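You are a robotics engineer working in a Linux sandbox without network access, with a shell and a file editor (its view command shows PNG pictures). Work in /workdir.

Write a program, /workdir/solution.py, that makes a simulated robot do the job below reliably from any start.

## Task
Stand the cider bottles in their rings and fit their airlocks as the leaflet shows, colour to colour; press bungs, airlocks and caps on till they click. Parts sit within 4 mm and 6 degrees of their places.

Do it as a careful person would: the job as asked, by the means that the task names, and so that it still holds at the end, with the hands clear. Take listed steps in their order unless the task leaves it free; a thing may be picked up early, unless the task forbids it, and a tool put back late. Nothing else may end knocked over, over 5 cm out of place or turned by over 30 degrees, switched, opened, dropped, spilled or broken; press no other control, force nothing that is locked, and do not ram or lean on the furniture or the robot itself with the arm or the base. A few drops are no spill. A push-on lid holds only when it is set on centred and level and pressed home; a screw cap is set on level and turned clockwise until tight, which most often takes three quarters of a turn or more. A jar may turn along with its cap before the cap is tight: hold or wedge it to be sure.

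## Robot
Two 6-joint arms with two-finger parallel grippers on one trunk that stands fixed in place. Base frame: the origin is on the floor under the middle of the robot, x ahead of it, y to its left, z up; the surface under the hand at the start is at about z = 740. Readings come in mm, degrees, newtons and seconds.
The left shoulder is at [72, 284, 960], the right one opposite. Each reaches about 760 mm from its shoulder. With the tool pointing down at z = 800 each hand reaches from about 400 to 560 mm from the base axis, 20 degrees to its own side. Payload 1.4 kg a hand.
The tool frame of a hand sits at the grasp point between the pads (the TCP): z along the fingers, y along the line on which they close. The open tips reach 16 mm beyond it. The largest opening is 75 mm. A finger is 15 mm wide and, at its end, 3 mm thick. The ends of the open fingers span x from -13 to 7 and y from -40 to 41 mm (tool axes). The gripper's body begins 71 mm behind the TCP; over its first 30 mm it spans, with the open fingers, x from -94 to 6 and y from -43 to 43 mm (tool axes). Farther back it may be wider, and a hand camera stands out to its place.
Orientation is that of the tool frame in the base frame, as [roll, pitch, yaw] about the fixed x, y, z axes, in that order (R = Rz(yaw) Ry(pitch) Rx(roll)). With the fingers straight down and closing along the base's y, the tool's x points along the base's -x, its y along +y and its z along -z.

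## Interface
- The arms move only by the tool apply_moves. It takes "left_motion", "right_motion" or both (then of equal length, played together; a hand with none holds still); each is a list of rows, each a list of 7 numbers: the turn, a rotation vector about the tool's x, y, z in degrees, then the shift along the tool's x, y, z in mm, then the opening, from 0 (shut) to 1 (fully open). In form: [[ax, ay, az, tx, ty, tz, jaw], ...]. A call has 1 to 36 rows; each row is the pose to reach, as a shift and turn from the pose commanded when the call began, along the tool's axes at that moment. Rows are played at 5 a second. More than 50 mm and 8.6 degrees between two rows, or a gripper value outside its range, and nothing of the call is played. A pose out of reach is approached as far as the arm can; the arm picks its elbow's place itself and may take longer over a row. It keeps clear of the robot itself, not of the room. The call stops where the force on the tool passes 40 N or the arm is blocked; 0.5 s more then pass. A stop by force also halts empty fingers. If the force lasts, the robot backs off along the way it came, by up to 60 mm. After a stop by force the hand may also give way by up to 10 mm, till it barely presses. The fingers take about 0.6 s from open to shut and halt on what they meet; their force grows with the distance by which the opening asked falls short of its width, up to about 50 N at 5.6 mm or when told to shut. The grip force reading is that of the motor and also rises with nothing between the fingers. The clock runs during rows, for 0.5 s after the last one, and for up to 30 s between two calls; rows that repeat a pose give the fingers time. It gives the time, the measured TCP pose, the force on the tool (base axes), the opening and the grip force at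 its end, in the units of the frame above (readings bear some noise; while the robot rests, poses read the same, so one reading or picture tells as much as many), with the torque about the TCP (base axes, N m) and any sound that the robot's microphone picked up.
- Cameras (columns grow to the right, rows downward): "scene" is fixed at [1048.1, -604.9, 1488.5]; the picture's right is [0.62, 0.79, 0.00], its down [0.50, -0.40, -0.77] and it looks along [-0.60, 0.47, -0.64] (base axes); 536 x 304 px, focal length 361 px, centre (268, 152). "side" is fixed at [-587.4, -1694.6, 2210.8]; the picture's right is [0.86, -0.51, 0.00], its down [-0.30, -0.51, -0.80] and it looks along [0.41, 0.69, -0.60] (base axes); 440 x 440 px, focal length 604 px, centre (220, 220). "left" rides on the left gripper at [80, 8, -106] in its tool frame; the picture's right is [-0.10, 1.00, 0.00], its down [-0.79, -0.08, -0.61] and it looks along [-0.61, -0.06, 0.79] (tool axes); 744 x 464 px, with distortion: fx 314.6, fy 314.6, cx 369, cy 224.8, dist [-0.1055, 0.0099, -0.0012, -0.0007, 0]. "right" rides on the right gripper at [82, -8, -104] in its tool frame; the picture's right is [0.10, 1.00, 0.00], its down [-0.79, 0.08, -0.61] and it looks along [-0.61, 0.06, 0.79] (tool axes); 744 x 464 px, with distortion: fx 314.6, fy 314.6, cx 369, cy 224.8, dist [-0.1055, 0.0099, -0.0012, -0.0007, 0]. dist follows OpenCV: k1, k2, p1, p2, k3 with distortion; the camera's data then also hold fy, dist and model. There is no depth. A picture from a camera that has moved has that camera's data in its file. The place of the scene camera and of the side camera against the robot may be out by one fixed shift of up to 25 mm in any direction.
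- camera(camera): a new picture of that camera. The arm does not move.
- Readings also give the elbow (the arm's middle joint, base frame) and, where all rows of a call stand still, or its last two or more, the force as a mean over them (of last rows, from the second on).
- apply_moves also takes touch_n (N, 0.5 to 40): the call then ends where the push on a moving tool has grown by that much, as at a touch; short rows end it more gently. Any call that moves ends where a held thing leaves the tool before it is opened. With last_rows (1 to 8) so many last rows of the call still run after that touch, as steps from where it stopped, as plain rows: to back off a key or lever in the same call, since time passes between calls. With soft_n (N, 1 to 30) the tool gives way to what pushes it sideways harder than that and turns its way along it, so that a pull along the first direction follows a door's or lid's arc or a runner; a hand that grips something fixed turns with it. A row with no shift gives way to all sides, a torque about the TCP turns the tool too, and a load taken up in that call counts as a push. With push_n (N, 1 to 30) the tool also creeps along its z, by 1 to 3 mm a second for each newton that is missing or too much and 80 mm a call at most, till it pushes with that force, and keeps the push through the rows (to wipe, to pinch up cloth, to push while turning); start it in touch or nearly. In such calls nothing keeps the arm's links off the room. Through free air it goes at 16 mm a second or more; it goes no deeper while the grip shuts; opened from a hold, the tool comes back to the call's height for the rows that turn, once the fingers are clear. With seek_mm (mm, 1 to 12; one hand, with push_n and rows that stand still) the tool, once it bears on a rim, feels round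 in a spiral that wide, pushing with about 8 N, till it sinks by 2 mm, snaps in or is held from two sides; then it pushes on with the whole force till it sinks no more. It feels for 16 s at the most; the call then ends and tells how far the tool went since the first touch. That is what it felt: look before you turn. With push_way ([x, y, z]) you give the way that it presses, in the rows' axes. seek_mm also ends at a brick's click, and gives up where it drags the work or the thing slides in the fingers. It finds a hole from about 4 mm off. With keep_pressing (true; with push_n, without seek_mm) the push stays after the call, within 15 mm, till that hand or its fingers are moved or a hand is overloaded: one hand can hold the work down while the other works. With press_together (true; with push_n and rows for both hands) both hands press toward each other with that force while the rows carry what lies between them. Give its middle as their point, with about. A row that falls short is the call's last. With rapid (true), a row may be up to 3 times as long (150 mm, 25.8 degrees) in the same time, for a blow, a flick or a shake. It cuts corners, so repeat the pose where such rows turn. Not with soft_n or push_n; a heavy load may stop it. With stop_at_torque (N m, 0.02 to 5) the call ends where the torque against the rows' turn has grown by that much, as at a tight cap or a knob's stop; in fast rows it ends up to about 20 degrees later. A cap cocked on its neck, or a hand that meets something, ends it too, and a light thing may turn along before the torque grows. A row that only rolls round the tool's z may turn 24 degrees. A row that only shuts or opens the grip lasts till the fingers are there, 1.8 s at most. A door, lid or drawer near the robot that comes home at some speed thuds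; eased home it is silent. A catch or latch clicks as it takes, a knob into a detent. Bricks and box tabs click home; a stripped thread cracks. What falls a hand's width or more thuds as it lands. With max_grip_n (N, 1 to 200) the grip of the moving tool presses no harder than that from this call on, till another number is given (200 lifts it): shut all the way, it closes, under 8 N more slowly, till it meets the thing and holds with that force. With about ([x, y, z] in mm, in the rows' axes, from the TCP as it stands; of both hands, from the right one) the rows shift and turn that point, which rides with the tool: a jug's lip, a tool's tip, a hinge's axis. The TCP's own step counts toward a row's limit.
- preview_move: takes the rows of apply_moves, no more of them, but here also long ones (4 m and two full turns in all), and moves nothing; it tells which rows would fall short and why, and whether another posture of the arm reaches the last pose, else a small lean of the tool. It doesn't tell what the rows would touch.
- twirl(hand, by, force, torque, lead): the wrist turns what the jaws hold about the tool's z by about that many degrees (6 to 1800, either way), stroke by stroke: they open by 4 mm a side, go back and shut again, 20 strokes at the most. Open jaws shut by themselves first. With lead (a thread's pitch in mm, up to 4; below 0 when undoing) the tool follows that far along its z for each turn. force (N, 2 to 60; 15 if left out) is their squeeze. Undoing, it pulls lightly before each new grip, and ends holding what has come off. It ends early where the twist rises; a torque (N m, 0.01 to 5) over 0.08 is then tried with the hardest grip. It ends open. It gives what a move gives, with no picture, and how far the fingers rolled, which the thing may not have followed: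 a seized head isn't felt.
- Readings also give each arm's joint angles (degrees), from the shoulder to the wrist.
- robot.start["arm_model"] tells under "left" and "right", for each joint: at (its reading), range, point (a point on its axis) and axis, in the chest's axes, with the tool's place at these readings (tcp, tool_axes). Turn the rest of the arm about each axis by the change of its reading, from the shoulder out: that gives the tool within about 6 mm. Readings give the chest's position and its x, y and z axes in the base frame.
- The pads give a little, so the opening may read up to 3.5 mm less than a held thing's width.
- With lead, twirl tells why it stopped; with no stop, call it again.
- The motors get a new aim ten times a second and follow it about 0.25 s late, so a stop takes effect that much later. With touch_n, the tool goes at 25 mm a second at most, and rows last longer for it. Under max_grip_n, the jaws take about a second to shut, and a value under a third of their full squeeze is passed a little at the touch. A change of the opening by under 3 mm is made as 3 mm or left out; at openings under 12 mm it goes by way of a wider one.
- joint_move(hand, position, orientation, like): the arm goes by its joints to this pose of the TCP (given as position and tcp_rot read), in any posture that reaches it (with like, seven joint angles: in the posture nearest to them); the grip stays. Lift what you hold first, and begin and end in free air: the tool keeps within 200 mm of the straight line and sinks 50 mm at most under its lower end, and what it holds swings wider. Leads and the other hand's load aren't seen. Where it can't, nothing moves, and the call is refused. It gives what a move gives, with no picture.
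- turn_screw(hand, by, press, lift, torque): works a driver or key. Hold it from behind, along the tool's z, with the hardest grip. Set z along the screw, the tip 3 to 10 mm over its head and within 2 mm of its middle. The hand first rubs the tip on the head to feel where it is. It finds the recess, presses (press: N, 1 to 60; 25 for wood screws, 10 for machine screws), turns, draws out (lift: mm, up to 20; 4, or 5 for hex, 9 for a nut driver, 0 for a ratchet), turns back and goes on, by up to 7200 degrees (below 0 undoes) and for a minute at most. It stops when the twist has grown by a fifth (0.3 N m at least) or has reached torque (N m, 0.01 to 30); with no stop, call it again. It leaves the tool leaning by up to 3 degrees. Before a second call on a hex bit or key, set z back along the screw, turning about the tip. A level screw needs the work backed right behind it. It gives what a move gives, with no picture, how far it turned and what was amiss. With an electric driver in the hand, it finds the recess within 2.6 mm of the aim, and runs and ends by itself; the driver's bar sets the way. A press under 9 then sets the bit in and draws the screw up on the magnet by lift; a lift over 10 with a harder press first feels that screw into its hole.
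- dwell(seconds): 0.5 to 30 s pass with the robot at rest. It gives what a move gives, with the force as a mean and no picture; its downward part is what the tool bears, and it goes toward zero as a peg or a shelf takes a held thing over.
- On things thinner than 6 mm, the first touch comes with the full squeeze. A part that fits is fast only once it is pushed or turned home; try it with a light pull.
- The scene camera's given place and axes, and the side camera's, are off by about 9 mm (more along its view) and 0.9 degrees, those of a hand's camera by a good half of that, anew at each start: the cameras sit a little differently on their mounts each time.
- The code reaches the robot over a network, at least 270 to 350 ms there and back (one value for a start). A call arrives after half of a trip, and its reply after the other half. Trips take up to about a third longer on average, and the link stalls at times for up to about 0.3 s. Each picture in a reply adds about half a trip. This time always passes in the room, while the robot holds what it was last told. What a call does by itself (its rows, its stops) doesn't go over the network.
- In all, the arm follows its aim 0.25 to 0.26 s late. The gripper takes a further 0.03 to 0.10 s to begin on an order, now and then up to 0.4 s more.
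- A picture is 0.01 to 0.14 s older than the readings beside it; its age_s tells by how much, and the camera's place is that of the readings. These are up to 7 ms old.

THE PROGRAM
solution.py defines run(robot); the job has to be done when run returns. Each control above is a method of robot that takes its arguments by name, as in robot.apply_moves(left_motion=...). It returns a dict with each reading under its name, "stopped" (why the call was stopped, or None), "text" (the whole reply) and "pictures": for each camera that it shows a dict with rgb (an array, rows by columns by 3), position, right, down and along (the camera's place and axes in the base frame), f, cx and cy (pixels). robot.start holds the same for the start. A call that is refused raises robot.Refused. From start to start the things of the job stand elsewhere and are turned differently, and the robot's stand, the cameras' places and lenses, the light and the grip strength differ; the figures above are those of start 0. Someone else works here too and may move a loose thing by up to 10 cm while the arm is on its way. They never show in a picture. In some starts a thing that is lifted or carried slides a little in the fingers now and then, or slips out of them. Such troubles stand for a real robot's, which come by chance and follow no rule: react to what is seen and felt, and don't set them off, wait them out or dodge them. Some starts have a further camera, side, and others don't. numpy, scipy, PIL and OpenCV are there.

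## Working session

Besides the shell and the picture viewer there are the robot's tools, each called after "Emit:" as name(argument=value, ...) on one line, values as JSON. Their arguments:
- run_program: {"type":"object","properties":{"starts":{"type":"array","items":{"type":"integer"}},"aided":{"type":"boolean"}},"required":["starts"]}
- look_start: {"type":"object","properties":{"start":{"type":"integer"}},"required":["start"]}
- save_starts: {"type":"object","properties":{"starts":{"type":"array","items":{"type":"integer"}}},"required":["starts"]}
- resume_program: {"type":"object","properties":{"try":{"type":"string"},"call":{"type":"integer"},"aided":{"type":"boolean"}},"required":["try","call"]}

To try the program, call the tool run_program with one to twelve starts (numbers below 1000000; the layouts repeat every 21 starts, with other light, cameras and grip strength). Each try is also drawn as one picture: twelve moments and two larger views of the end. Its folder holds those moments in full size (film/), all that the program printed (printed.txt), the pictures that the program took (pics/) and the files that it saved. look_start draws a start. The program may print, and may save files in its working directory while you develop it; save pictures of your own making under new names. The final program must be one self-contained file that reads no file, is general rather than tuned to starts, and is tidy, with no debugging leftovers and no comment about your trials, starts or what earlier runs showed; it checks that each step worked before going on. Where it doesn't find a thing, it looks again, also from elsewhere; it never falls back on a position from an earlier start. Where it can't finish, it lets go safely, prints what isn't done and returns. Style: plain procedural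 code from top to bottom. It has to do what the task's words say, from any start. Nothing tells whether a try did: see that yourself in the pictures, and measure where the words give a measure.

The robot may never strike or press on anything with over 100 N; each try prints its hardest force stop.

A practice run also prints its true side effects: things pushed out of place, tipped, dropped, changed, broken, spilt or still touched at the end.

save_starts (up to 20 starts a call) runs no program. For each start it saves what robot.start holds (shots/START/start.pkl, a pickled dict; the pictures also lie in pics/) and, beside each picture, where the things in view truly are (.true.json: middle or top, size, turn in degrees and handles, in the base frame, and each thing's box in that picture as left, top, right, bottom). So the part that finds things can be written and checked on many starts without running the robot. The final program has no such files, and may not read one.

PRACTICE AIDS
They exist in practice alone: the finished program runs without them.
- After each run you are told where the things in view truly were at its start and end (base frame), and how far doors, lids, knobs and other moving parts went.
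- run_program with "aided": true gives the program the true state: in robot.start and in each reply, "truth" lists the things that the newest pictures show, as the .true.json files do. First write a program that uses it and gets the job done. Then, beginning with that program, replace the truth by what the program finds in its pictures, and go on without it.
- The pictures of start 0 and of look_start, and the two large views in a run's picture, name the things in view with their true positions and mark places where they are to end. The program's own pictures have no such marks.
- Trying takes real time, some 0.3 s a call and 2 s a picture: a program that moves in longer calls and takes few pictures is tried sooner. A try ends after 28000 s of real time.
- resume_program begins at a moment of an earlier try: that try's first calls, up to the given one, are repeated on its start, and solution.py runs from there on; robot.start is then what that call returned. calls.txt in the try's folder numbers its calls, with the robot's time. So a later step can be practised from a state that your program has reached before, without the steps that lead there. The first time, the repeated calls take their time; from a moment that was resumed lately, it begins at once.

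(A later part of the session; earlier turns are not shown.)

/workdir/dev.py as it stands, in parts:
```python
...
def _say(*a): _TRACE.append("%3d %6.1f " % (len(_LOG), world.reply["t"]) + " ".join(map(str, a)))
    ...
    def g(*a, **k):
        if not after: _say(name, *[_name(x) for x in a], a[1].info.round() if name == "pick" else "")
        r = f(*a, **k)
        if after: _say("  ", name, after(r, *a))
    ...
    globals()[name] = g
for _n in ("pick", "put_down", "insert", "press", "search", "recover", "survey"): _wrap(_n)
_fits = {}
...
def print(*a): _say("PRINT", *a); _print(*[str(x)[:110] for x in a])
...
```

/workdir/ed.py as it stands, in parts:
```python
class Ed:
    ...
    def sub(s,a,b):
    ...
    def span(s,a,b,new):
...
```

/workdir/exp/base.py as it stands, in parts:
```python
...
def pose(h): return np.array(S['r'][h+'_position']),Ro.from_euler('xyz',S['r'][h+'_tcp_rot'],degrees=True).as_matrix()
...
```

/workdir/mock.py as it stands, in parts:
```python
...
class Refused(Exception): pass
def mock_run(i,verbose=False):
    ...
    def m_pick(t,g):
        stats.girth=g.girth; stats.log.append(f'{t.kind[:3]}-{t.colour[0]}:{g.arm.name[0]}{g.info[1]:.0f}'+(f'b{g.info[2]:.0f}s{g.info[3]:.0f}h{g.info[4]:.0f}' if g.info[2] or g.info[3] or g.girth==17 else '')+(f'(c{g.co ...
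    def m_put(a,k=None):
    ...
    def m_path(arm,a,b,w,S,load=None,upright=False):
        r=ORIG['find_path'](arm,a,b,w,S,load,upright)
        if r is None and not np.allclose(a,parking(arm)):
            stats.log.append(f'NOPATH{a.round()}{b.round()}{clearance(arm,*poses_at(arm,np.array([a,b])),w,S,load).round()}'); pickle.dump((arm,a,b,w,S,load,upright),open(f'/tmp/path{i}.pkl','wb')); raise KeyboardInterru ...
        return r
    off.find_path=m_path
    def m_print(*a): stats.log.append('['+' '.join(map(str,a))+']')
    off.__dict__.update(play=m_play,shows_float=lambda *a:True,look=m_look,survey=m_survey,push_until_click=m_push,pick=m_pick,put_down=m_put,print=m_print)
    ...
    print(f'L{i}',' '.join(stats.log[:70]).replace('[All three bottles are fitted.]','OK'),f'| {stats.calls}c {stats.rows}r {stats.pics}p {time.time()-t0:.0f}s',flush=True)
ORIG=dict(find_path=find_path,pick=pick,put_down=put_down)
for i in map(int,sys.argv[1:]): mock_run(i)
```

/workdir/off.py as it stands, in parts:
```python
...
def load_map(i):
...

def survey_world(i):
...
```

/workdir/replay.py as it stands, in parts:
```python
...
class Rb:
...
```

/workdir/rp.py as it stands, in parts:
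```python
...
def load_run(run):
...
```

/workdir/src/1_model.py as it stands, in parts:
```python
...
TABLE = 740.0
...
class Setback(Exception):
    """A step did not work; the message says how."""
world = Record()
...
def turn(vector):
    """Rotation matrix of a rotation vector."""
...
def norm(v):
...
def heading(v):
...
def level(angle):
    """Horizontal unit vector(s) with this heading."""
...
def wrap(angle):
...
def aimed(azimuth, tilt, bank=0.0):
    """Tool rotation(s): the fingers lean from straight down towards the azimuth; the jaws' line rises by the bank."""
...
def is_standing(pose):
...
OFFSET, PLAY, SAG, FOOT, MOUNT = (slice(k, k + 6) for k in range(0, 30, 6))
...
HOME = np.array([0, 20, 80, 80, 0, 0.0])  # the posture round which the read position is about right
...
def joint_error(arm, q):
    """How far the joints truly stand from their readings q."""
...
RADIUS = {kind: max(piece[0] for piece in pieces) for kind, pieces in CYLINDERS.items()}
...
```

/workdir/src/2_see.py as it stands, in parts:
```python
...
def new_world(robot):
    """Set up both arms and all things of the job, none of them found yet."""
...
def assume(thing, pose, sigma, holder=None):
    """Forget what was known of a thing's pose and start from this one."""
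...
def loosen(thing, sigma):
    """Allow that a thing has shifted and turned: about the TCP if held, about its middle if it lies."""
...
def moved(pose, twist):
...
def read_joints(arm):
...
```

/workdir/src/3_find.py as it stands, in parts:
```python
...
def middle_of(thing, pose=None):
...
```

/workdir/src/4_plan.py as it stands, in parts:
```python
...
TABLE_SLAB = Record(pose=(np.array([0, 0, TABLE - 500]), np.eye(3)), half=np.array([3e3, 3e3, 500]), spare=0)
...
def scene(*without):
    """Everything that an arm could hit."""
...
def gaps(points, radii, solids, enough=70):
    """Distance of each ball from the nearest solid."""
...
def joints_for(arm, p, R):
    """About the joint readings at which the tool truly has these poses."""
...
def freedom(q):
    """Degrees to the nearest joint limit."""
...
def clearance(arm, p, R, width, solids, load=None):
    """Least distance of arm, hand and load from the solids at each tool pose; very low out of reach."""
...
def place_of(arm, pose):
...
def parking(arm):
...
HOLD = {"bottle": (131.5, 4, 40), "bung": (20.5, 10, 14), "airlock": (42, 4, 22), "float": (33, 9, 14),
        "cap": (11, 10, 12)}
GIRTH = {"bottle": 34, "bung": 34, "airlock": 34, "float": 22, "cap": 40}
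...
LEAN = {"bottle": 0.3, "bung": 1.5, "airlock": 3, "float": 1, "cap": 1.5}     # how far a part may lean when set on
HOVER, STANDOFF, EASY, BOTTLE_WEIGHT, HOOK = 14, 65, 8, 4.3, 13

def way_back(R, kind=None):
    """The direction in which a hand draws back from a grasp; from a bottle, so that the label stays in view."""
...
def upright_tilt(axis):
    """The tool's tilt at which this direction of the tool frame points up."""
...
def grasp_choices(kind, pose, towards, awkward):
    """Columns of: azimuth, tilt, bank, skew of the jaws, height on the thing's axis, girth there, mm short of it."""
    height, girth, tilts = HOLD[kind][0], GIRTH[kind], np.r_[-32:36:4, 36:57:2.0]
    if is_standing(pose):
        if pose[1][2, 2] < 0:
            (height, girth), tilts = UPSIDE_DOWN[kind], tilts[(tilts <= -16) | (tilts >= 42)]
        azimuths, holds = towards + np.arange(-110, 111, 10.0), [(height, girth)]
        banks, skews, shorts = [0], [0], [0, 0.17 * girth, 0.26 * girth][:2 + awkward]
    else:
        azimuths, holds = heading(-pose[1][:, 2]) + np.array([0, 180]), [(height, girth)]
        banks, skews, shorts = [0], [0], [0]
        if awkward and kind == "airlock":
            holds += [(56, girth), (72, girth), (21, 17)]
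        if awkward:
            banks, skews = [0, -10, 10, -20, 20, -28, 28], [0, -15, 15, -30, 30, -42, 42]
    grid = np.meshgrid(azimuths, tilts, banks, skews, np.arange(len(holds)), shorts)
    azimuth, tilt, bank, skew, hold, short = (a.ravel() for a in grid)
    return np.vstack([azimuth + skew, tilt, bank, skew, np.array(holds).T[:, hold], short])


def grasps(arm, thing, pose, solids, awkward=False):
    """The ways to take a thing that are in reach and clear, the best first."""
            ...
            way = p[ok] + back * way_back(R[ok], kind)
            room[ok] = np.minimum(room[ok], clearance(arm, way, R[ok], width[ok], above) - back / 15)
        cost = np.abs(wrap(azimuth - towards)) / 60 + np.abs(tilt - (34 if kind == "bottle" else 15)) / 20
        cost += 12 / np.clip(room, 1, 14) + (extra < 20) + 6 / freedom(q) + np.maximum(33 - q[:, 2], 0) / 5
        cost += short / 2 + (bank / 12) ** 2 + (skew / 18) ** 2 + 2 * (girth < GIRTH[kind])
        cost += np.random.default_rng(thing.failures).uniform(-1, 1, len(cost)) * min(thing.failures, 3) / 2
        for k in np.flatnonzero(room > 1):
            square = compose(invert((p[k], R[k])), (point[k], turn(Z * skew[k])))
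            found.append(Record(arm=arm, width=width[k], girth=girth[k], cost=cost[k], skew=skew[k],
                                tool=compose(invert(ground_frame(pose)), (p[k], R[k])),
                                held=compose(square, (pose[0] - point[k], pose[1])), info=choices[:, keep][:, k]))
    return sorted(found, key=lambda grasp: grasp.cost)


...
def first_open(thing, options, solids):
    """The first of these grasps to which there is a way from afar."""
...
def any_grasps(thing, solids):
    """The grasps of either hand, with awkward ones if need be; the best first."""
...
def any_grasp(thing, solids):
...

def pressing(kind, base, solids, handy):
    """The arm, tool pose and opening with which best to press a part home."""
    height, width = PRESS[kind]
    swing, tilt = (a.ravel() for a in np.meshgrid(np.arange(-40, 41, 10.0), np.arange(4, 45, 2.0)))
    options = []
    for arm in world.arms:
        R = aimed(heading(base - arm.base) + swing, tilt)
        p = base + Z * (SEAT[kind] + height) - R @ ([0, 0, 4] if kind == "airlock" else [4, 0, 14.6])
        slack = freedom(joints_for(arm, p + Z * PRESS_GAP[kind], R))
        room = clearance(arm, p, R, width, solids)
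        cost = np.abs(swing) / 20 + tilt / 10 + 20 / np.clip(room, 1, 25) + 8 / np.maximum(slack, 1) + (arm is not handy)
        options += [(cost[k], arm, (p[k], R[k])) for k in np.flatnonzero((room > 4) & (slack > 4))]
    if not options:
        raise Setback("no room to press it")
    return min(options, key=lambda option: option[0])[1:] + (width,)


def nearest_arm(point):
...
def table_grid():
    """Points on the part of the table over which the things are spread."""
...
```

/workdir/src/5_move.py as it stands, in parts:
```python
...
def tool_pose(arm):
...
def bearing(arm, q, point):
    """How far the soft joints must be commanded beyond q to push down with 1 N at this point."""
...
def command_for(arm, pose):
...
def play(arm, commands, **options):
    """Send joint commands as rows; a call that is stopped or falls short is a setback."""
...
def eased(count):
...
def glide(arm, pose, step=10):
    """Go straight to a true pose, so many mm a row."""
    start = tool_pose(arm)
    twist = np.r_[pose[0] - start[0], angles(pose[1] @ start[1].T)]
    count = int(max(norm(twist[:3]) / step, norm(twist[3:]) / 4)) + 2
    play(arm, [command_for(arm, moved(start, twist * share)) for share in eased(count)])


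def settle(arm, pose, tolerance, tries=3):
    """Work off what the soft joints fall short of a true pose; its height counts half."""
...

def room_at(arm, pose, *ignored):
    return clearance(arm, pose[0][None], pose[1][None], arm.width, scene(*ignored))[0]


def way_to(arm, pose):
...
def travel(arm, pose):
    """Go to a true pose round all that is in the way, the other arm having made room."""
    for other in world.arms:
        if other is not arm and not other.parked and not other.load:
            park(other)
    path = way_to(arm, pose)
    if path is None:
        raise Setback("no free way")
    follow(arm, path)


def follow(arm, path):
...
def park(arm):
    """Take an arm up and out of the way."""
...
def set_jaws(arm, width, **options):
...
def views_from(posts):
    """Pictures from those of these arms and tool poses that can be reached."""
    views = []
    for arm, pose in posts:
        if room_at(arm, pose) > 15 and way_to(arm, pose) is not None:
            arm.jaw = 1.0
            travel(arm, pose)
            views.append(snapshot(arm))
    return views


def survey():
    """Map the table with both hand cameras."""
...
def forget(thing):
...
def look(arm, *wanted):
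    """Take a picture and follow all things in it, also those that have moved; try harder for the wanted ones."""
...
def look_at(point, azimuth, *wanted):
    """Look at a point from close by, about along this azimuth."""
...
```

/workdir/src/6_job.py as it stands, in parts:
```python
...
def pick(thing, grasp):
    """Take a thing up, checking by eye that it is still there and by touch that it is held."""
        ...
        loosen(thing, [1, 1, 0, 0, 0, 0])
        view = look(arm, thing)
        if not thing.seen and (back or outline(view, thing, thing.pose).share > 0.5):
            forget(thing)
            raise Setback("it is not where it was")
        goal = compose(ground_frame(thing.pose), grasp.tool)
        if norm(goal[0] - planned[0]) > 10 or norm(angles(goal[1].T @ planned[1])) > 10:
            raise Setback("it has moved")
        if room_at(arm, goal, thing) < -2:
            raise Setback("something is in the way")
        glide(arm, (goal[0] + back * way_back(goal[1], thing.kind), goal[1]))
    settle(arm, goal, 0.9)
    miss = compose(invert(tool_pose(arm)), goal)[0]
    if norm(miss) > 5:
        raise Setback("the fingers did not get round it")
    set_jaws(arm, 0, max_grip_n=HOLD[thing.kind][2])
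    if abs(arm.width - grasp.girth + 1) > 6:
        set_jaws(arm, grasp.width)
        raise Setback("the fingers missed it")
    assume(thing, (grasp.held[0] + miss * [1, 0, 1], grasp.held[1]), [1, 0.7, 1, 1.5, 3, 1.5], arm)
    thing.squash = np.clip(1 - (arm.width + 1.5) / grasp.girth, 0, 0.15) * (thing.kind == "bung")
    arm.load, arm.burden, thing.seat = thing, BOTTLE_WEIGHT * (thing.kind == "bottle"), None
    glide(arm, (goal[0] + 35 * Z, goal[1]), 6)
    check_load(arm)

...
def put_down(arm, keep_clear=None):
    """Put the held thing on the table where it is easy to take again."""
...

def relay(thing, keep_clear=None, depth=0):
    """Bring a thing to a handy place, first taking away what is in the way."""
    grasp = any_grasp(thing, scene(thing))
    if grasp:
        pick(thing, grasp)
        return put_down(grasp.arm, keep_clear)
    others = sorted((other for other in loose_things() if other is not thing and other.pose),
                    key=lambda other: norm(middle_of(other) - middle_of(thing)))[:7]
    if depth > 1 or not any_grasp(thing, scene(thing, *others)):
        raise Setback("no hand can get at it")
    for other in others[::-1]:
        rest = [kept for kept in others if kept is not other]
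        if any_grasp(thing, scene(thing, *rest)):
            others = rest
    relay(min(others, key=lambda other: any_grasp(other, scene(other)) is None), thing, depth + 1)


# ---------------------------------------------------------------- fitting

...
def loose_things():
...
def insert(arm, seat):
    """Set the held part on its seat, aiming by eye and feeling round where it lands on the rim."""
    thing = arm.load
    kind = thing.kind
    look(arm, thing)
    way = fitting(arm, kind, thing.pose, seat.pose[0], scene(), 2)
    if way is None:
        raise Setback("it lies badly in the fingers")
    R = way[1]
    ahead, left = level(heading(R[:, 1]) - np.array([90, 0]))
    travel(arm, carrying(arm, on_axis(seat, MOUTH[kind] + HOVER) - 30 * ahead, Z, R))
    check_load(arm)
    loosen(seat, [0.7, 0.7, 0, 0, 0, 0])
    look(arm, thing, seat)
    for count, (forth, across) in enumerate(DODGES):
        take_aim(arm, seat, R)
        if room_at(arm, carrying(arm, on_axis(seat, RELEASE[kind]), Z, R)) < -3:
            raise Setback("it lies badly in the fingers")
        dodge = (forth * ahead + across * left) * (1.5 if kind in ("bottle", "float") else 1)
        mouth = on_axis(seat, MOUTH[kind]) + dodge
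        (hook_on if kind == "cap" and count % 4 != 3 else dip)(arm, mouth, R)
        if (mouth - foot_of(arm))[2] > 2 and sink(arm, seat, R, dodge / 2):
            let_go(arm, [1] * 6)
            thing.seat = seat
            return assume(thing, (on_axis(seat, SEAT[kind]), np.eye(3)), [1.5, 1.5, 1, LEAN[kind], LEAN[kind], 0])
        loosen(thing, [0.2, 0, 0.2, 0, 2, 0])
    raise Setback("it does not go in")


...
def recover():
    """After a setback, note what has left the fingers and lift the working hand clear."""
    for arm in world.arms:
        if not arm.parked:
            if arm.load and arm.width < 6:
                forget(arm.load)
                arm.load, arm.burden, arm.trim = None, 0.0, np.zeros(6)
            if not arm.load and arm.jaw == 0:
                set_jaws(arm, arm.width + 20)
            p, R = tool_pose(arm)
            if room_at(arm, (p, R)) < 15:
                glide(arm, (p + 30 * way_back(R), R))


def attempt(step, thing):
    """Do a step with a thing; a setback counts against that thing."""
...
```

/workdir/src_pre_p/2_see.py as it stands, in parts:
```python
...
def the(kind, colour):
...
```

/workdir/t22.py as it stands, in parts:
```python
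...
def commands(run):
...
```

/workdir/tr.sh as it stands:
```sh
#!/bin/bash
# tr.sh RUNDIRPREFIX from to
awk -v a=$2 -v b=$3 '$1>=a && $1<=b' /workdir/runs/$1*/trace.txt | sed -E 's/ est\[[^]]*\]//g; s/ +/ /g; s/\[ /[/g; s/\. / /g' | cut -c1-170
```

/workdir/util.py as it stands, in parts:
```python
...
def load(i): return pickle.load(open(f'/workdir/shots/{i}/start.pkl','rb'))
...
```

```bash
cd /workdir && python - <<'EOF' | cut -c1-420 | head -40
import glob,pickle,numpy as np
for d,ns in (('025_start132',(44,45,46,47,53,54,55)),('025_start133',(249,250,251,274))):
    start,LOG=pickle.load(open('runs/'+d+'/log.pkl','rb'))
    for n in ns:
        kw,r=LOG[n-1]
        for h in('left','right'):
            if h+'_motion' in kw:
                m=np.array(kw[h+'_motion']); print(d[-3:],n,h,len(m),m[-1].round(1),np.round(r[h+'_position']),r[h+'_joint angles'][1:5],r['stopped'])
print(str(start['arm_model']['left'])[:400])
EOF
./tr.sh 025_start132 36 58 | cut -c1-150; ./tr.sh 025_start133 245 253 | cut -c1-150
```

```text
132 44 right 1 [ 0.  -1.1 -0.  -7.2 -0.2 -1.5  0.6] [679.  -3. 787.] [81.8, 0.0, 26.9, 21.8] None
132 45 right 1 [ 0.  -1.1 -0.  -8.2 -0.5 -2.1  0.6] [682.  -3. 795.] [81.0, 0.0, 27.1, 21.5] None
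132 46 right 3 [0. 0. 0. 0. 0. 0. 0.] [687.  -0. 796.] [81.8, 0.0, 26.1, 20.1] stopped in row 2 (right hand): the force on the tool passed its limit at 40 N (the readings are from after the stop); the commanded pose is now the measured one
132 47 right 3 [0.  0.  0.  0.  0.  0.  0.5] [688.   0. 802.] [81.0, 0.0, 26.9, 19.5] None
132 53 right 4 [ 0.1 -0.2 -0.1  8.2  3.4 19.7  0.6] [696.   3. 812.] [82.9, 0.0, 22.2, 20.3] None
132 54 right 1 [-0.2  1.4  0.3 10.8  1.7  3.   0.6] [693.   0. 800.] [81.5, 0.0, 27.3, 17.2] stopped in row 1 (right hand): the force on the tool passed its limit at 40 N (the readings are from after the stop); the commanded pose is now the measured one
132 55 right 4 [  0.    0.   -0.  -14.5  -2.  -26.1   0.6] [685.  -6. 834.] [71.7, 0.0, 39.9, 13.9] None
133 249 right 6 [ 0.3 -0.   0.1 16.8  0.8 40.3  0.6] [619.  30. 800.] [73.5, 0.0, 38.3, 27.2] None
133 251 right 4 [ 0.6 -0.1  0.3  7.8 -3.5 20.3  0.6] [638.  42. 798.] [77.8, 0.0, 32.8, 23.0] stopped in row 4 (right hand): the force on the tool passed its limit at 40 N (the readings are from after the stop); the commanded pose is now the measured one
133 274 left 3 [0.  0.  0.  0.  0.  0.  0.7] [253. 592. 760.] [23.5, 0.0, 146.1, -29.9] stopped in row 1 (left hand): the force on the tool passed its limit at 40 N (the readings are from after the stop); the commanded pose is now the measured one
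{'at': [18.19, 16.35, 0.0, 87.82, 75.73, 89.82, 18.06], 'range': [[-148.0, 173.0], [-88.0, 118.0], [0.0, 0.0], [2.0, 175.0], [-88.0, 88.0], [2.0, 178.0], [-118.0, 118.0]], 'point': [[60.0, 300.0, -40.9], [79.0, 293.7, 0.0], [79.0, 293.7, 0.0], [149.6, 270.5, 253.3], [389.2, 191.8, 251.5], [426.9, 179.4, 177.6], [389.4, 191.6, 142.2]], 'axis': [[0.0, 0.0, -1.0], [0.3122, 0.95, 0.0], [0.0, 0.0, 0.0]
 37 77.6 locate rin-r True 
 37 77.6 locate rin-g True 
 37 77.6 locate rin-b True 
 37 77.6 locate bot-r True t0 err[-2.8 1 0.6] t0
 37 77.6 locate bot-g True t0 err[-1.6 0.6 0.8] t0
 37 77.6 locate bot-b True t1 err[-2.5 1 0.7] t0
 37 77.6 locate air-r True t90 err[1.9 1.5 -0.3] t90
 37 77.6 locate air-g True t92 err[3.5 0.5 0.3] t90
 37 77.6 locate air-b True t93 err[2.3 2.6 0.7] t90
 37 77.6 locate rac-y True t0 err[1.6 1.7 -0 ] t0
 37 77.6 locate flo-w True t0 err[-0.8 1.8 0.2] t0
 37 77.6 locate flo-w True t0 err[-0.3 1.2 0.2] t0
 37 77.6 locate flo-w True t0 err[-0.3 -0.1 0.1] t0
 37 77.6 pick flo-w [25 46 0 0 33 22 0.]
 39 96.3 look flo-w[1.00 n78 s1.8] t0 err[1.2 0.5 0.1] t0
 41 99.0 look flo-w[0.86 n76 s2.6] t0 err[0.7 1.1 -0 ] t0
 45 104.5 settle miss[-2.7 -1.3 -2.8] trim[-0 0.7 -1.4 0.8 -0.2 -0.1]
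 46 107.1 HEARD/STOP None stopped in row 2 (right hand): the force on the tool passed its limit at 40 N (the readings are from after the stop); the co
 46 107.1 PRINT white float: stopped in row 2 (right hand): the force on the tool passed its limit at 40 N (the readings are from after the stop); the
 46 107.1 recover 
 47 108.8 set_jaws w39.9 f0.1
 48 110.4 pick flo-w [35 48 0 0 33 22 0.]
 50 112.5 look flo-w[1.00 n80 s2.0] t0 err[2.3 1.3 -0 ] t0
 52 115.5 look flo-w[0.89 n80 s2.9] t0 err[2 2.8 -0.1] t0
 54 119.0 HEARD/STOP None stopped in row 1 (right hand): the force on the tool passed its limit at 40 N (the readings are from after the stop); the co
 54 119.0 PRINT white float: stopped in row 1 (right hand): the force on the tool passed its limit at 40 N (the readings are from after the stop); the
 54 119.0 recover 
 55 120.7 pick flo-w [24 50 0 0 33 22 0.]
 57 122.7 look flo-w[1.00 n87 s2.6] t0 err[3 1.7 -0.1] t0
245 473.2 pick air-g [67 42 0 0 72 34 0.]
248 483.9 look air-g[0.91 n90 s2.0] t91 err[1.5 -0.4 -0.3] t90
250 486.8 locate rac-y True t0 err[3.1 -0 -0.5] t0
250 486.8 look air-g[0.54 n62 s3.1] t91 err[3 -0.7 -0.2] t90
251 489.9 HEARD/STOP None stopped in row 4 (right hand): the force on the tool passed its limit at 40 N (the readings are from after the stop); the co
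251 489.9 PRINT green airlock: stopped in row 4 (right hand): the force on the tool passed its limit at 40 N (the readings are from after the stop); t
251 489.9 recover 
252 491.7 pick air-g [53 46 10 -15 72 34 0.]
```

```bash
cd /workdir && python replay.py 025_start132 41 42 43 44 45 46 47 53 54 55 >/dev/null; python - <<'EOF' | cut -c1-200
from rp import *
start,LOG=load_run('025_start132')
for n in (41,42,43,44,45,46,47,53,54,55):
    vars(world).update(pickle.load(open(f'/tmp/w_025_start132_{n}.pkl','rb'))); a=world.arms[1]
    r=LOG[n-2][1]
    print(n-1,'cmd',a.command.round(1),'read',read_joints(a).round(1),r.get('right_joint angles',[0]*7)[1:5],'F',r.get('right_contact_force'),'tool',tool_pose(a)[0].round())
print(LOG[44][1]['text'][:300]); print(LOG[45][1]['text'][:300])
EOF
```

```text
40 cmd [26.2 73.5 37.8 17.7  2.8  0.2] read [26.3 73.4 37.8 17.4  3.4 -0. ] [73.4, 0.0, 37.9, 17.3] F [-4.7, -2.7, 0.8] tool [679. -19. 802.]
41 cmd [26.2 73.5 37.8 17.7  2.8  0.2] read [26.3 73.5 37.6 17.4  3.3 -0.1] [0, 0, 0, 0] F None tool [678. -19. 800.]
42 cmd [26.3 81.5 25.8 21.6  3.   0.1] read [26.3 80.  26.3 19.4  3.3  0. ] [80.0, 0.0, 26.4, 19.4] F [-3.7, -1.7, 8.8] tool [694. -11. 799.]
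43 cmd [26.3 82.6 25.5 23.   2.8  0.2] read [26.3 81.7 26.7 22.1  3.   0.2] [81.8, 0.0, 26.4, 22.2] F [-4.9, -3.0, 0.6] tool [680. -17. 771.]
44 cmd [26.3 82.4 24.9 22.7  2.9  0.2] read [26.3 81.9 26.6 22.1  3.   0.3] [81.8, 0.0, 26.9, 21.8] F [4.1, 1.5, -1.7] tool [680. -17. 769.]
45 cmd [26.2 82.2 24.4 22.3  2.9  0.1] read [26.2 81.3 26.5 21.8  2.8  0.2] [81.0, 0.0, 27.1, 21.5] F [4.7, 2.3, -1.3] tool [682. -16. 777.]
46 cmd [26.2 81.9 26.1 20.1  2.9  0.2] read [26.2 81.9 26.1 20.1  3.   0.2] [81.8, 0.0, 26.1, 20.1] F [-0.9, -1.1, -2.2] tool [688. -14. 778.]
52 cmd [24.2 75.2 35.5 17.  -6.  -7.7] read [24.2 74.5 35.7 16.3 -5.9 -7.9] [0, 0, 0, 0] F None tool [687. -21. 807.]
53 cmd [24.7 84.4 21.3 21.8 -5.6 -7.5] read [24.6 82.9 22.1 20.4 -5.6 -7.7] [82.9, 0.0, 22.2, 20.3] F [-3.7, -1.6, 1.7] tool [697. -12. 794.]
54 cmd [24.5 81.4 27.6 17.1 -5.7 -8. ] read [24.5 81.4 27.6 17.1 -5.7 -8. ] [81.5, 0.0, 27.3, 17.2] F [-14.8, -6.9, -3.7] tool [694. -14. 782.]
t: 104.5
left_position: [267.2, 443.8, 1102.1]
left_tcp_rot: [179.1, 28.5, -145.5]
left_contact_force: [-0.1, -0.5, 0.5]
left_ft_torque: [0.02, 0.0, -0.01]
left_gripper_width: 75.0
left_finger_force: 0.0
left_joint angles: [-34.1, -14.5, 0.0, 90.2, 75.9, 91.1, 0.4]
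left_elbow: [22.0, 273.9, 1216.1]

t: 107.1
left_position: [267.2, 443.9, 1102.1]
left_tcp_rot: [179.1, 28.5, -145.5]
left_contact_force: [-0.4, 0.2, 0.1]
left_mean force: [0.19, -0.15, 0.09]
left_ft_torque: [0.01, -0.01, 0.0]
left_gripper_width: 75.0
left_finger_force: 0.1
left_joint angles: [-34.1, -14.5, 0.0, 90.2, 75.9, 91.1, 0.4
```

```bash
cd /workdir && cat > p.py <<'EOF'
from ed import Ed
e=Ed('4_plan.py')
e.sub('''        banks, skews, shorts = [0], [0], [0, 0.17 * girth, 0.26 * girth][:2 + awkward]
''','''        banks, skews, shorts = [0], [0], girth * np.array([0, 0.17])
        if awkward:
            shorts = girth * np.array([0, 0.17, 0.26, 0.33, 0.38, 0.43][:3 if kind == "bottle" else 6])
''')
e=Ed('5_move.py')
e.sub('''def room_at(arm, pose, *ignored):
    return clearance(arm, pose[0][None], pose[1][None], arm.width, scene(*ignored))[0]
''','''def room_at(arm, pose, width, *ignored):
    return clearance(arm, pose[0][None], pose[1][None], width, scene(*ignored))[0]
''')
e.sub('room_at(arm, pose) > 15','room_at(arm, pose, 75) > 15')
e.sub('''    path = way_to(arm, pose)
    if path is None:
''','''    path = way_to(arm, pose)
    if path is None and not arm.load and not arm.parked:
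        park(arm)
        path = way_to(arm, pose)
    if path is None:
''')
e.sub('''    """Go straight to a true pose, so many mm a row."""''','''    """Go straight to a true pose, so many mm a row; a stretched arm gets longer to come to rest."""''')
e.sub('''    play(arm, [command_for(arm, moved(start, twist * share)) for share in eased(count)])''','''    commands = [command_for(arm, moved(start, twist * share)) for share in eased(count)]
    play(arm, commands + commands[-1:] * (2 if commands[-1][2] < 36 else 0))''')
e=Ed('6_job.py')
e.sub('room_at(arm, goal, thing) < -2','room_at(arm, goal, grasp.width, thing) < -2')
e.sub('Z, R)) < -3:','Z, R), GIRTH[kind] + 20) < -3:')
e.sub('room_at(arm, (p, R)) < 15','room_at(arm, (p, R), arm.width) < 15')
e.sub('    settle(arm, goal, 0.9)\n','    settle(arm, goal, 0.9, 4)\n')
e.sub('''    if abs(arm.width - grasp.girth + 1) > 6:''','''    if not -8 - grasp.short / 4 < arm.width - grasp.girth < 5:''')
e=Ed('4_plan.py')
e.sub('cost=cost[k], skew=skew[k],','cost=cost[k], short=short[k],')
EOF
python p.py; grep -n "\.skew" src/*.py; python - <<'EOF'
s=open('/workdir/mock.py').read()
s=s.replace("if r is None and not np.allclose(a,parking(arm)):","if r is None and load is not None:")
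s=s.replace("+(f'(c{g.cost:.0f})' if g.cost>6 else '')","+(f'~{g.short:.0f}' if g.short else '')")
open('/workdir/mock.py','w').write(s)
EOF
export OMP_NUM_THREADS=1; (python mock.py 1 5 > o1 & python mock.py 18 6 > o2; wait; cat o1 o2 | cut -c1-420)
```

```text
L1 bun-r:r28> bot-g:l36 bot-b:l36 bot-r:l36 bun-r:l16 bun-g:r52~15> bun-g:l16 bun-b:r40 air-r:r16> air-r:l-24 air-g:r-16 air-b:r16> air-b:l-24 flo-w:l56 flo-w:l50 flo-w:l36 cap-b:r46 cap-r:l24 cap-g:l42 OK | 416c 2632r 118p 30s
L5 air-g:l16> bot-g:l36 bot-r:l36 bot-b:l36 flo-w:r48> bun-r:r56> bun-r:l12 bun-g:l40 bun-b:l16 air-g:l-16 air-r:r12b-20s0h21> air-r:l-20 air-b:l32b0s15h72> air-b:l-24 flo-w:l20 flo-w:l24 flo-w:l24 cap-r:r16> cap-r:l20 cap-g:l24 cap-b:l24 OK | 439c 2732r 126p 48s
L18 [red cap: no hand can get at it] [red cap: no hand can get at it] [red cap: no hand can get at it] [red cap: no hand can get at it] cap-g:r28> air-g:l32> bot-g:l36 bot-b:r36 bot-r:l36 bun-b:r28 bun-r:r16> bun-r:l16 bun-g:r38 air-g:r-24 air-r:r16> air-r:l-24 air-b:r-24 flo-w:r40> flo-w:l28 flo-w:l36 flo-w:l40 cap-g:l28 cap-b:r32 [red cap: no hand can get at it] [red cap: no hand can get at it] [red cap: no hand ca
L6 flo-w:r48> bot-b:l42 bot-g:l36 bot-r:l32 bun-g:r24 bun-r:r36 bun-b:r16 air-b:r32> air-b:r-24 air-r:r28> air-r:l-24 air-g:r-24 flo-w:l28 flo-w:l42 flo-w:r28 cap-r:r44 cap-g:r32 cap-b:r24 OK | 399c 2468r 114p 29s
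```

```bash
cd /workdir && python - <<'EOF' | head -50
from off import *
for i,(k,c) in ((1,('bung','green')),(18,('cap','red'))):
    survey_world(i); load_map(i); world.table=table_grid()
    for t in world.things: t.failures=0; t.stack=[t.kind]
    t=the(k,c); a=world.arms[1]
    print(i,'foot err',a.errors[FOOT],'joint err',joint_error(a,HOME))
    az=heading(t.pose[0]-a.base)
    for tilt in (42,44,46,48,50,52,54,56):
        R=aimed(np.array([az]),np.array([tilt*1.]),np.array([0.]))
        for short in np.arange(0,30,1.):
            p=t.pose[0]+Z*HOLD[k][0]-R[...,2]*10-level(az)*short
            q=joints_for(a,p,R)
            if freedom(q)[0]>1: break
        print(' tilt',tilt,'needs short',short,'table',clearance(a,p,R,55,[TABLE_SLAB]).round(1),'things',clearance(a,p,R,55,scene(t)[1:]).round(1),[clearance(a,p+b*way_back(R),R,55,scene(t)[1:]).round()[0] for b in (15,35,65)], 'elbow at standoff',[joints_for(a,p+b*way_back(R),R)[0,2].round() for b in (22,65)])
EOF
```

```text
1 foot err [-16.67   0.16  -1.81  -0.03  -0.49   0.  ] joint err [ 0.28  0.38 -0.48 -3.41  0.47  0.15]
 tilt 42 needs short 29.0 table [-99.] things [-99.] [np.float64(-99.0), np.float64(39.0), np.float64(52.0)] elbow at standoff [np.float64(26.0), np.float64(40.0)]
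 tilt 44 needs short 27.0 table [11.9] things [15.2] [np.float64(29.0), np.float64(40.0), np.float64(52.0)] elbow at standoff [np.float64(35.0), np.float64(47.0)]
 tilt 46 needs short 20.0 table [11.9] things [7.3] [np.float64(21.0), np.float64(41.0), np.float64(55.0)] elbow at standoff [np.float64(36.0), np.float64(48.0)]
 tilt 48 needs short 13.0 table [11.9] things [-0.7] [np.float64(13.0), np.float64(33.0), np.float64(59.0)] elbow at standoff [np.float64(37.0), np.float64(50.0)]
 tilt 50 needs short 6.0 table [11.9] things [-8.9] [np.float64(6.0), np.float64(25.0), np.float64(55.0)] elbow at standoff [np.float64(38.0), np.float64(51.0)]
 tilt 52 needs short 0.0 table [12.] things [-15.7] [np.float64(-2.0), np.float64(18.0), np.float64(48.0)] elbow at standoff [np.float64(39.0), np.float64(52.0)]
 tilt 54 needs short 0.0 table [7.6] things [-15.5] [np.float64(-6.0), np.float64(13.0), np.float64(43.0)] elbow at standoff [np.float64(45.0), np.float64(58.0)]
 tilt 56 needs short 0.0 table [2.3] things [-15.5] [np.float64(-9.0), np.float64(9.0), np.float64(39.0)] elbow at standoff [np.float64(50.0), np.float64(62.0)]
18 foot err [ 1.83  1.17 -2.56 -0.3  -0.63  0.  ] joint err [ 0.28  0.43 -0.36  0.74  0.64 -0.53]
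 tilt 42 needs short 29.0 table [-99.] things [-99.] [np.float64(-99.0), np.float64(-99.0), np.float64(-99.0)] elbow at standoff [np.float64(14.0), np.float64(18.0)]
 tilt 44 needs short 29.0 table [-99.] things [-99.] [np.float64(-99.0), np.float64(14.0), np.float64(25.0)] elbow at standoff [np.float64(14.0), np.float64(36.0)]
 tilt 46 needs short 29.0 table [-99.] things [-99.] [np.float64(4.0), np.float64(13.0), np.float64(24.0)] elbow at standoff [np.float64(30.0), np.float64(45.0)]
 tilt 48 needs short 27.0 table [3.5] things [-14.] [np.float64(1.0), np.float64(13.0), np.float64(24.0)] elbow at standoff [np.float64(37.0), np.float64(50.0)]
 tilt 50 needs short 20.0 table [3.5] things [-19.9] [np.float64(-6.0), np.float64(13.0), np.float64(28.0)] elbow at standoff [np.float64(37.0), np.float64(51.0)]
 tilt 52 needs short 14.0 table [3.5] things [-25.3] [np.float64(-12.0), np.float64(7.0), np.float64(30.0)] elbow at standoff [np.float64(39.0), np.float64(53.0)]
 tilt 54 needs short 8.0 table [-0.8] things [-29.3] [np.float64(-17.0), np.float64(1.0), np.float64(29.0)] elbow at standoff [np.float64(39.0), np.float64(54.0)]
 tilt 56 needs short 2.0 table [-6.1] things [-24.] [np.float64(-23.0), np.float64(-5.0), np.float64(22.0)] elbow at standoff [np.float64(40.0), np.float64(55.0)]
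```

```bash
cd /workdir && cat > p.py <<'EOF'
from ed import Ed
e=Ed('4_plan.py')
e.sub('''        banks, skews, shorts = [0], [0], girth * np.array([0, 0.17])
        if awkward:
            shorts = girth * np.array([0, 0.17, 0.26, 0.33, 0.38, 0.43][:3 if kind == "bottle" else 6])
''','''        banks, skews, shorts = [0], [0], [0, 0.17 * girth, 0.26 * girth][:2 + awkward]
''')
e.sub('cost=cost[k], short=short[k],','cost=cost[k],')
e.sub('''def pressing(kind''','''def towing(thing, solids):
    """The arm, tool pose and pull with which shut fingers can drag a low part from beyond reach; None if they can't."""
    arm, middle = nearest_arm(thing.pose[0]), middle_of(thing)
    outward = heading(middle - arm.base)
    if middle[2] > TABLE + 20 or norm((middle - arm.base)[:2]) < 620:
        return None
    R = np.array([aimed(outward, tilt) @ turn(Z * roll) for tilt in range(40, 69, 2) for roll in range(-90, 91, 15)])
    p = middle + Z * (middle[2] - TABLE) + level(outward) * 8 * (thing.kind == "bung") - R[..., 2] * 14
    slack = freedom(joints_for(arm, p + 12 * Z, R))
    for pull in (-length * level(outward + swing) for length in (50, 70, 90) for swing in (0, 25, -25, 50, -50)):
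        if gaps(np.linspace(middle, middle + pull, 8), RADIUS[thing.kind], solids[1:]).min() > 10 and any(
                grasp.cost < EASY for grasp in grasps(arm, thing, moved(thing.pose, np.r_[pull, 0 * X]), solids)):
            room = np.min([clearance(arm, p + share * pull, R, 0, solids) for share in (0, 0.5, 1)], axis=0)
            best = np.minimum(room, slack).argmax()
            if min(room[best], slack[best]) > 4:
                return arm, (p[best], R[best]), pull
    return None


def pressing(kind''')
e=Ed('6_job.py')
e.sub('''    if not -8 - grasp.short / 4 < arm.width - grasp.girth < 5:''','''    if not -8 < arm.width - grasp.girth < 5:''')
e.span('def relay','# ---------------------------------------------------------------- fitting','''def tow(thing, arm, pose, pull):
    """Drag a part closer with the shut fingertips resting on it."""
    (p, R), planned = pose, thing.pose[0]
    arm.jaw = 0.6
    travel(arm, (p + 45 * way_back(R), R))
    loosen(thing, [1, 1, 0, 0, 0, 0])
    look(arm, thing)
    if not thing.seen:
        forget(thing)
        raise Setback("it is not where it was")
    if norm(thing.pose[0] - planned) > 10:
        raise Setback("it has moved")
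    p, arm.jaw = p + thing.pose[0] - planned, 0.0
    glide(arm, (p + 12 * Z, R))
    settle(arm, (p + 12 * Z, R), 2)
    way = [p + 4 * Z, p, p, p] + [p + pull * share for share in eased(14)] + [p + pull] * 2
    forces = np.r_[0, 0.3, 0.7, np.ones(len(way) - 3)] * TOWING_PUSH
    commands = [command_for(arm, (point, R)) for point in way]
    play(arm, [q + force * bearing(arm, q, point) for q, force, point in zip(commands, forces, way)])
    play(arm, [command_for(arm, (p + pull + Z * up, R)) for up in (0, 10, 25, 40)])
    set_jaws(arm, 45)
    assume(thing, moved(thing.pose, np.r_[pull, 0 * X]), [5, 5, 0.4, 0.3, 0.3, 0 if is_standing(thing.pose) else 10])
    look(arm, thing)
    if not thing.seen:
        forget(thing)
    elif norm(thing.pose[0] - planned) < 15:
        raise Setback("it did not come along")


def relay(thing, keep_clear=None, depth=0):
    """Bring a thing to a handier place, first taking away what is in the way."""
    for planner in (any_grasp, towing):
        way = planner(thing, scene(thing))
        if way and planner is towing:
            return tow(thing, *way)
        if way:
            pick(thing, way)
            return put_down(way.arm, keep_clear)
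        others = sorted((other for other in loose_things() if other is not thing and other.pose),
                        key=lambda other: norm(middle_of(other) - middle_of(thing)))[:7]
        if depth < 2 and planner(thing, scene(thing, *others)):
            for other in others[::-1]:
                rest = [kept for kept in others if kept is not other]
                if planner(thing, scene(thing, *rest)):
                    others = rest
            return relay(min(others, key=lambda other: any_grasp(other, scene(other)) is None), thing, depth + 1)
    raise Setback("no hand can get at it")


''')
e=Ed('4_plan.py')
e.sub('HOVER, STANDOFF, EASY, BOTTLE_WEIGHT, HOOK = 14, 65, 8, 4.3, 13','''HOVER, STANDOFF = 14, 65                                                      # over a mouth, and back from a grasp
HOOK = 13                                                                     # a cap's lean as it is hooked on
EASY = 8                                                                      # the highest cost of an easy grasp
BOTTLE_WEIGHT, TOWING_PUSH = 4.3, 3.5''')
s=open('/workdir/dev.py').read()
s=s.replace('("pick", "put_down",','("tow", "pick", "put_down",')
open('/workdir/dev.py','w').write(s)
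s=open('/workdir/mock.py').read()
s=s.replace("+(f'~{g.short:.0f}' if g.short else '')","+(f'~{g.info[6]:.0f}' if g.info[6] else '')")
s=s.replace("    def m_print(","    def m_tow(t,a,pose,pull): stats.log.append(f'TOW{t.kind}{place_of(a,pose)[3:].round()}{pull.round()}'); ORIG['tow'](t,a,pose,pull)\n    off.tow=m_tow\n    def m_print(").replace("ORIG=dict(","ORIG=dict(tow=tow,")
open('/workdir/mock.py','w').write(s)
EOF
python p.py; export OMP_NUM_THREADS=1; (python mock.py 1 > o1 & python mock.py 18 > o2; wait; cat o1 o2 | cut -c1-420)
cat > exp/tumble.py <<'EOF'
_ways = ways_to_rest
def _lay(thing, leans, tilts):
    global ways_to_rest
    opts = [g for g in any_grasps(thing, scene(thing)) if tilts(g)]
    g = first_open(thing, opts, scene(thing)); pick(thing, g)
    ways_to_rest = lambda t: [w for w in _ways(t) if w[0] in leans]
    try: put_down(g.arm)
    finally: ways_to_rest = _ways
def _run(robot):
    new_world(robot); survey()
    far = [t for t in loose_things() if t.pose and t.kind in ("cap", "bung") and norm((t.pose[0] - nearest_arm(t.pose[0]).base)[:2]) > 683]
    if far:
        t = far[0]
        for k in range(4):
            w = towing(t, scene(t)) if t.pose else None
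            attempt((lambda t: tow(t, *w)) if w and k == 0 else relay if t.pose else search, t)
            if t.laid_ready: break
        return
    for kind in ("float", "bung"):
        t = min((t for t in loose_things() if t.kind == kind and t.pose), key=lambda t: abs(norm((t.pose[0] - nearest_arm(t.pose[0]).base)[:2]) - 480))
        attempt(lambda t: _lay(t, (90, -90), lambda g: g.info[1] >= 46), t)
        if kind == "float":
            for sign in (1, -1):
                az = heading(-sign * t.pose[1][:, 2]); _say("END", sign)
                attempt(lambda t: look_at(middle_of(t) + sign * 22 * t.pose[1][:, 2], az, t), t)
            attempt(lambda t: _lay(t, (180,), lambda g: -34 < wrap(upright_tilt(g.held[1][:, 2]) + 180) < 54), t)
            _say("INV"); attempt(lambda t: look_at(middle_of(t), heading(middle_of(t) - nearest_arm(t.pose[0]).base), t), t)
        for k in range(4):
            if t.pose and t.pose[1][2, 2] > 0.9 and not t.holder: break
            attempt(relay if t.pose and not t.holder else (lambda t: put_down(t.holder)) if t.holder else search, t)
        if t.pose: attempt(lambda t: look_at(middle_of(t), heading(middle_of(t) - nearest_arm(t.pose[0]).base), t), t)
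EOF
bash mk.sh exp/tumble.py
```

```text
L1 bun-r:r28> TOWbung[-90.   0.  48.][-48. -12.  -0.] bot-g:l36 bot-b:l36 bot-r:l36 bun-r:l16 bun-g:r40 bun-b:r40 air-r:r16> air-r:l-24 air-g:r-16 air-b:r16> air-b:l-24 flo-w:l56 flo-w:l50 flo-w:l36 cap-b:r46 cap-r:l24 cap-g:l42 OK | 410c 2628r 116p 27s
L18 TOWcap[-46.  35.  44.][-37. -33.  -0.] cap-g:r28> air-g:l32> bot-g:l36 bot-b:r36 bot-r:l36 bun-b:r28 bun-r:r16> bun-r:l16 bun-g:r38 air-g:r-24 air-r:r16> air-r:l-24 air-b:r-24 flo-w:r40> flo-w:l28 flo-w:l36 flo-w:l40 cap-g:l28 cap-r:r48> cap-r:l28 cap-b:r32 OK | 446c 2942r 128p 51s
```

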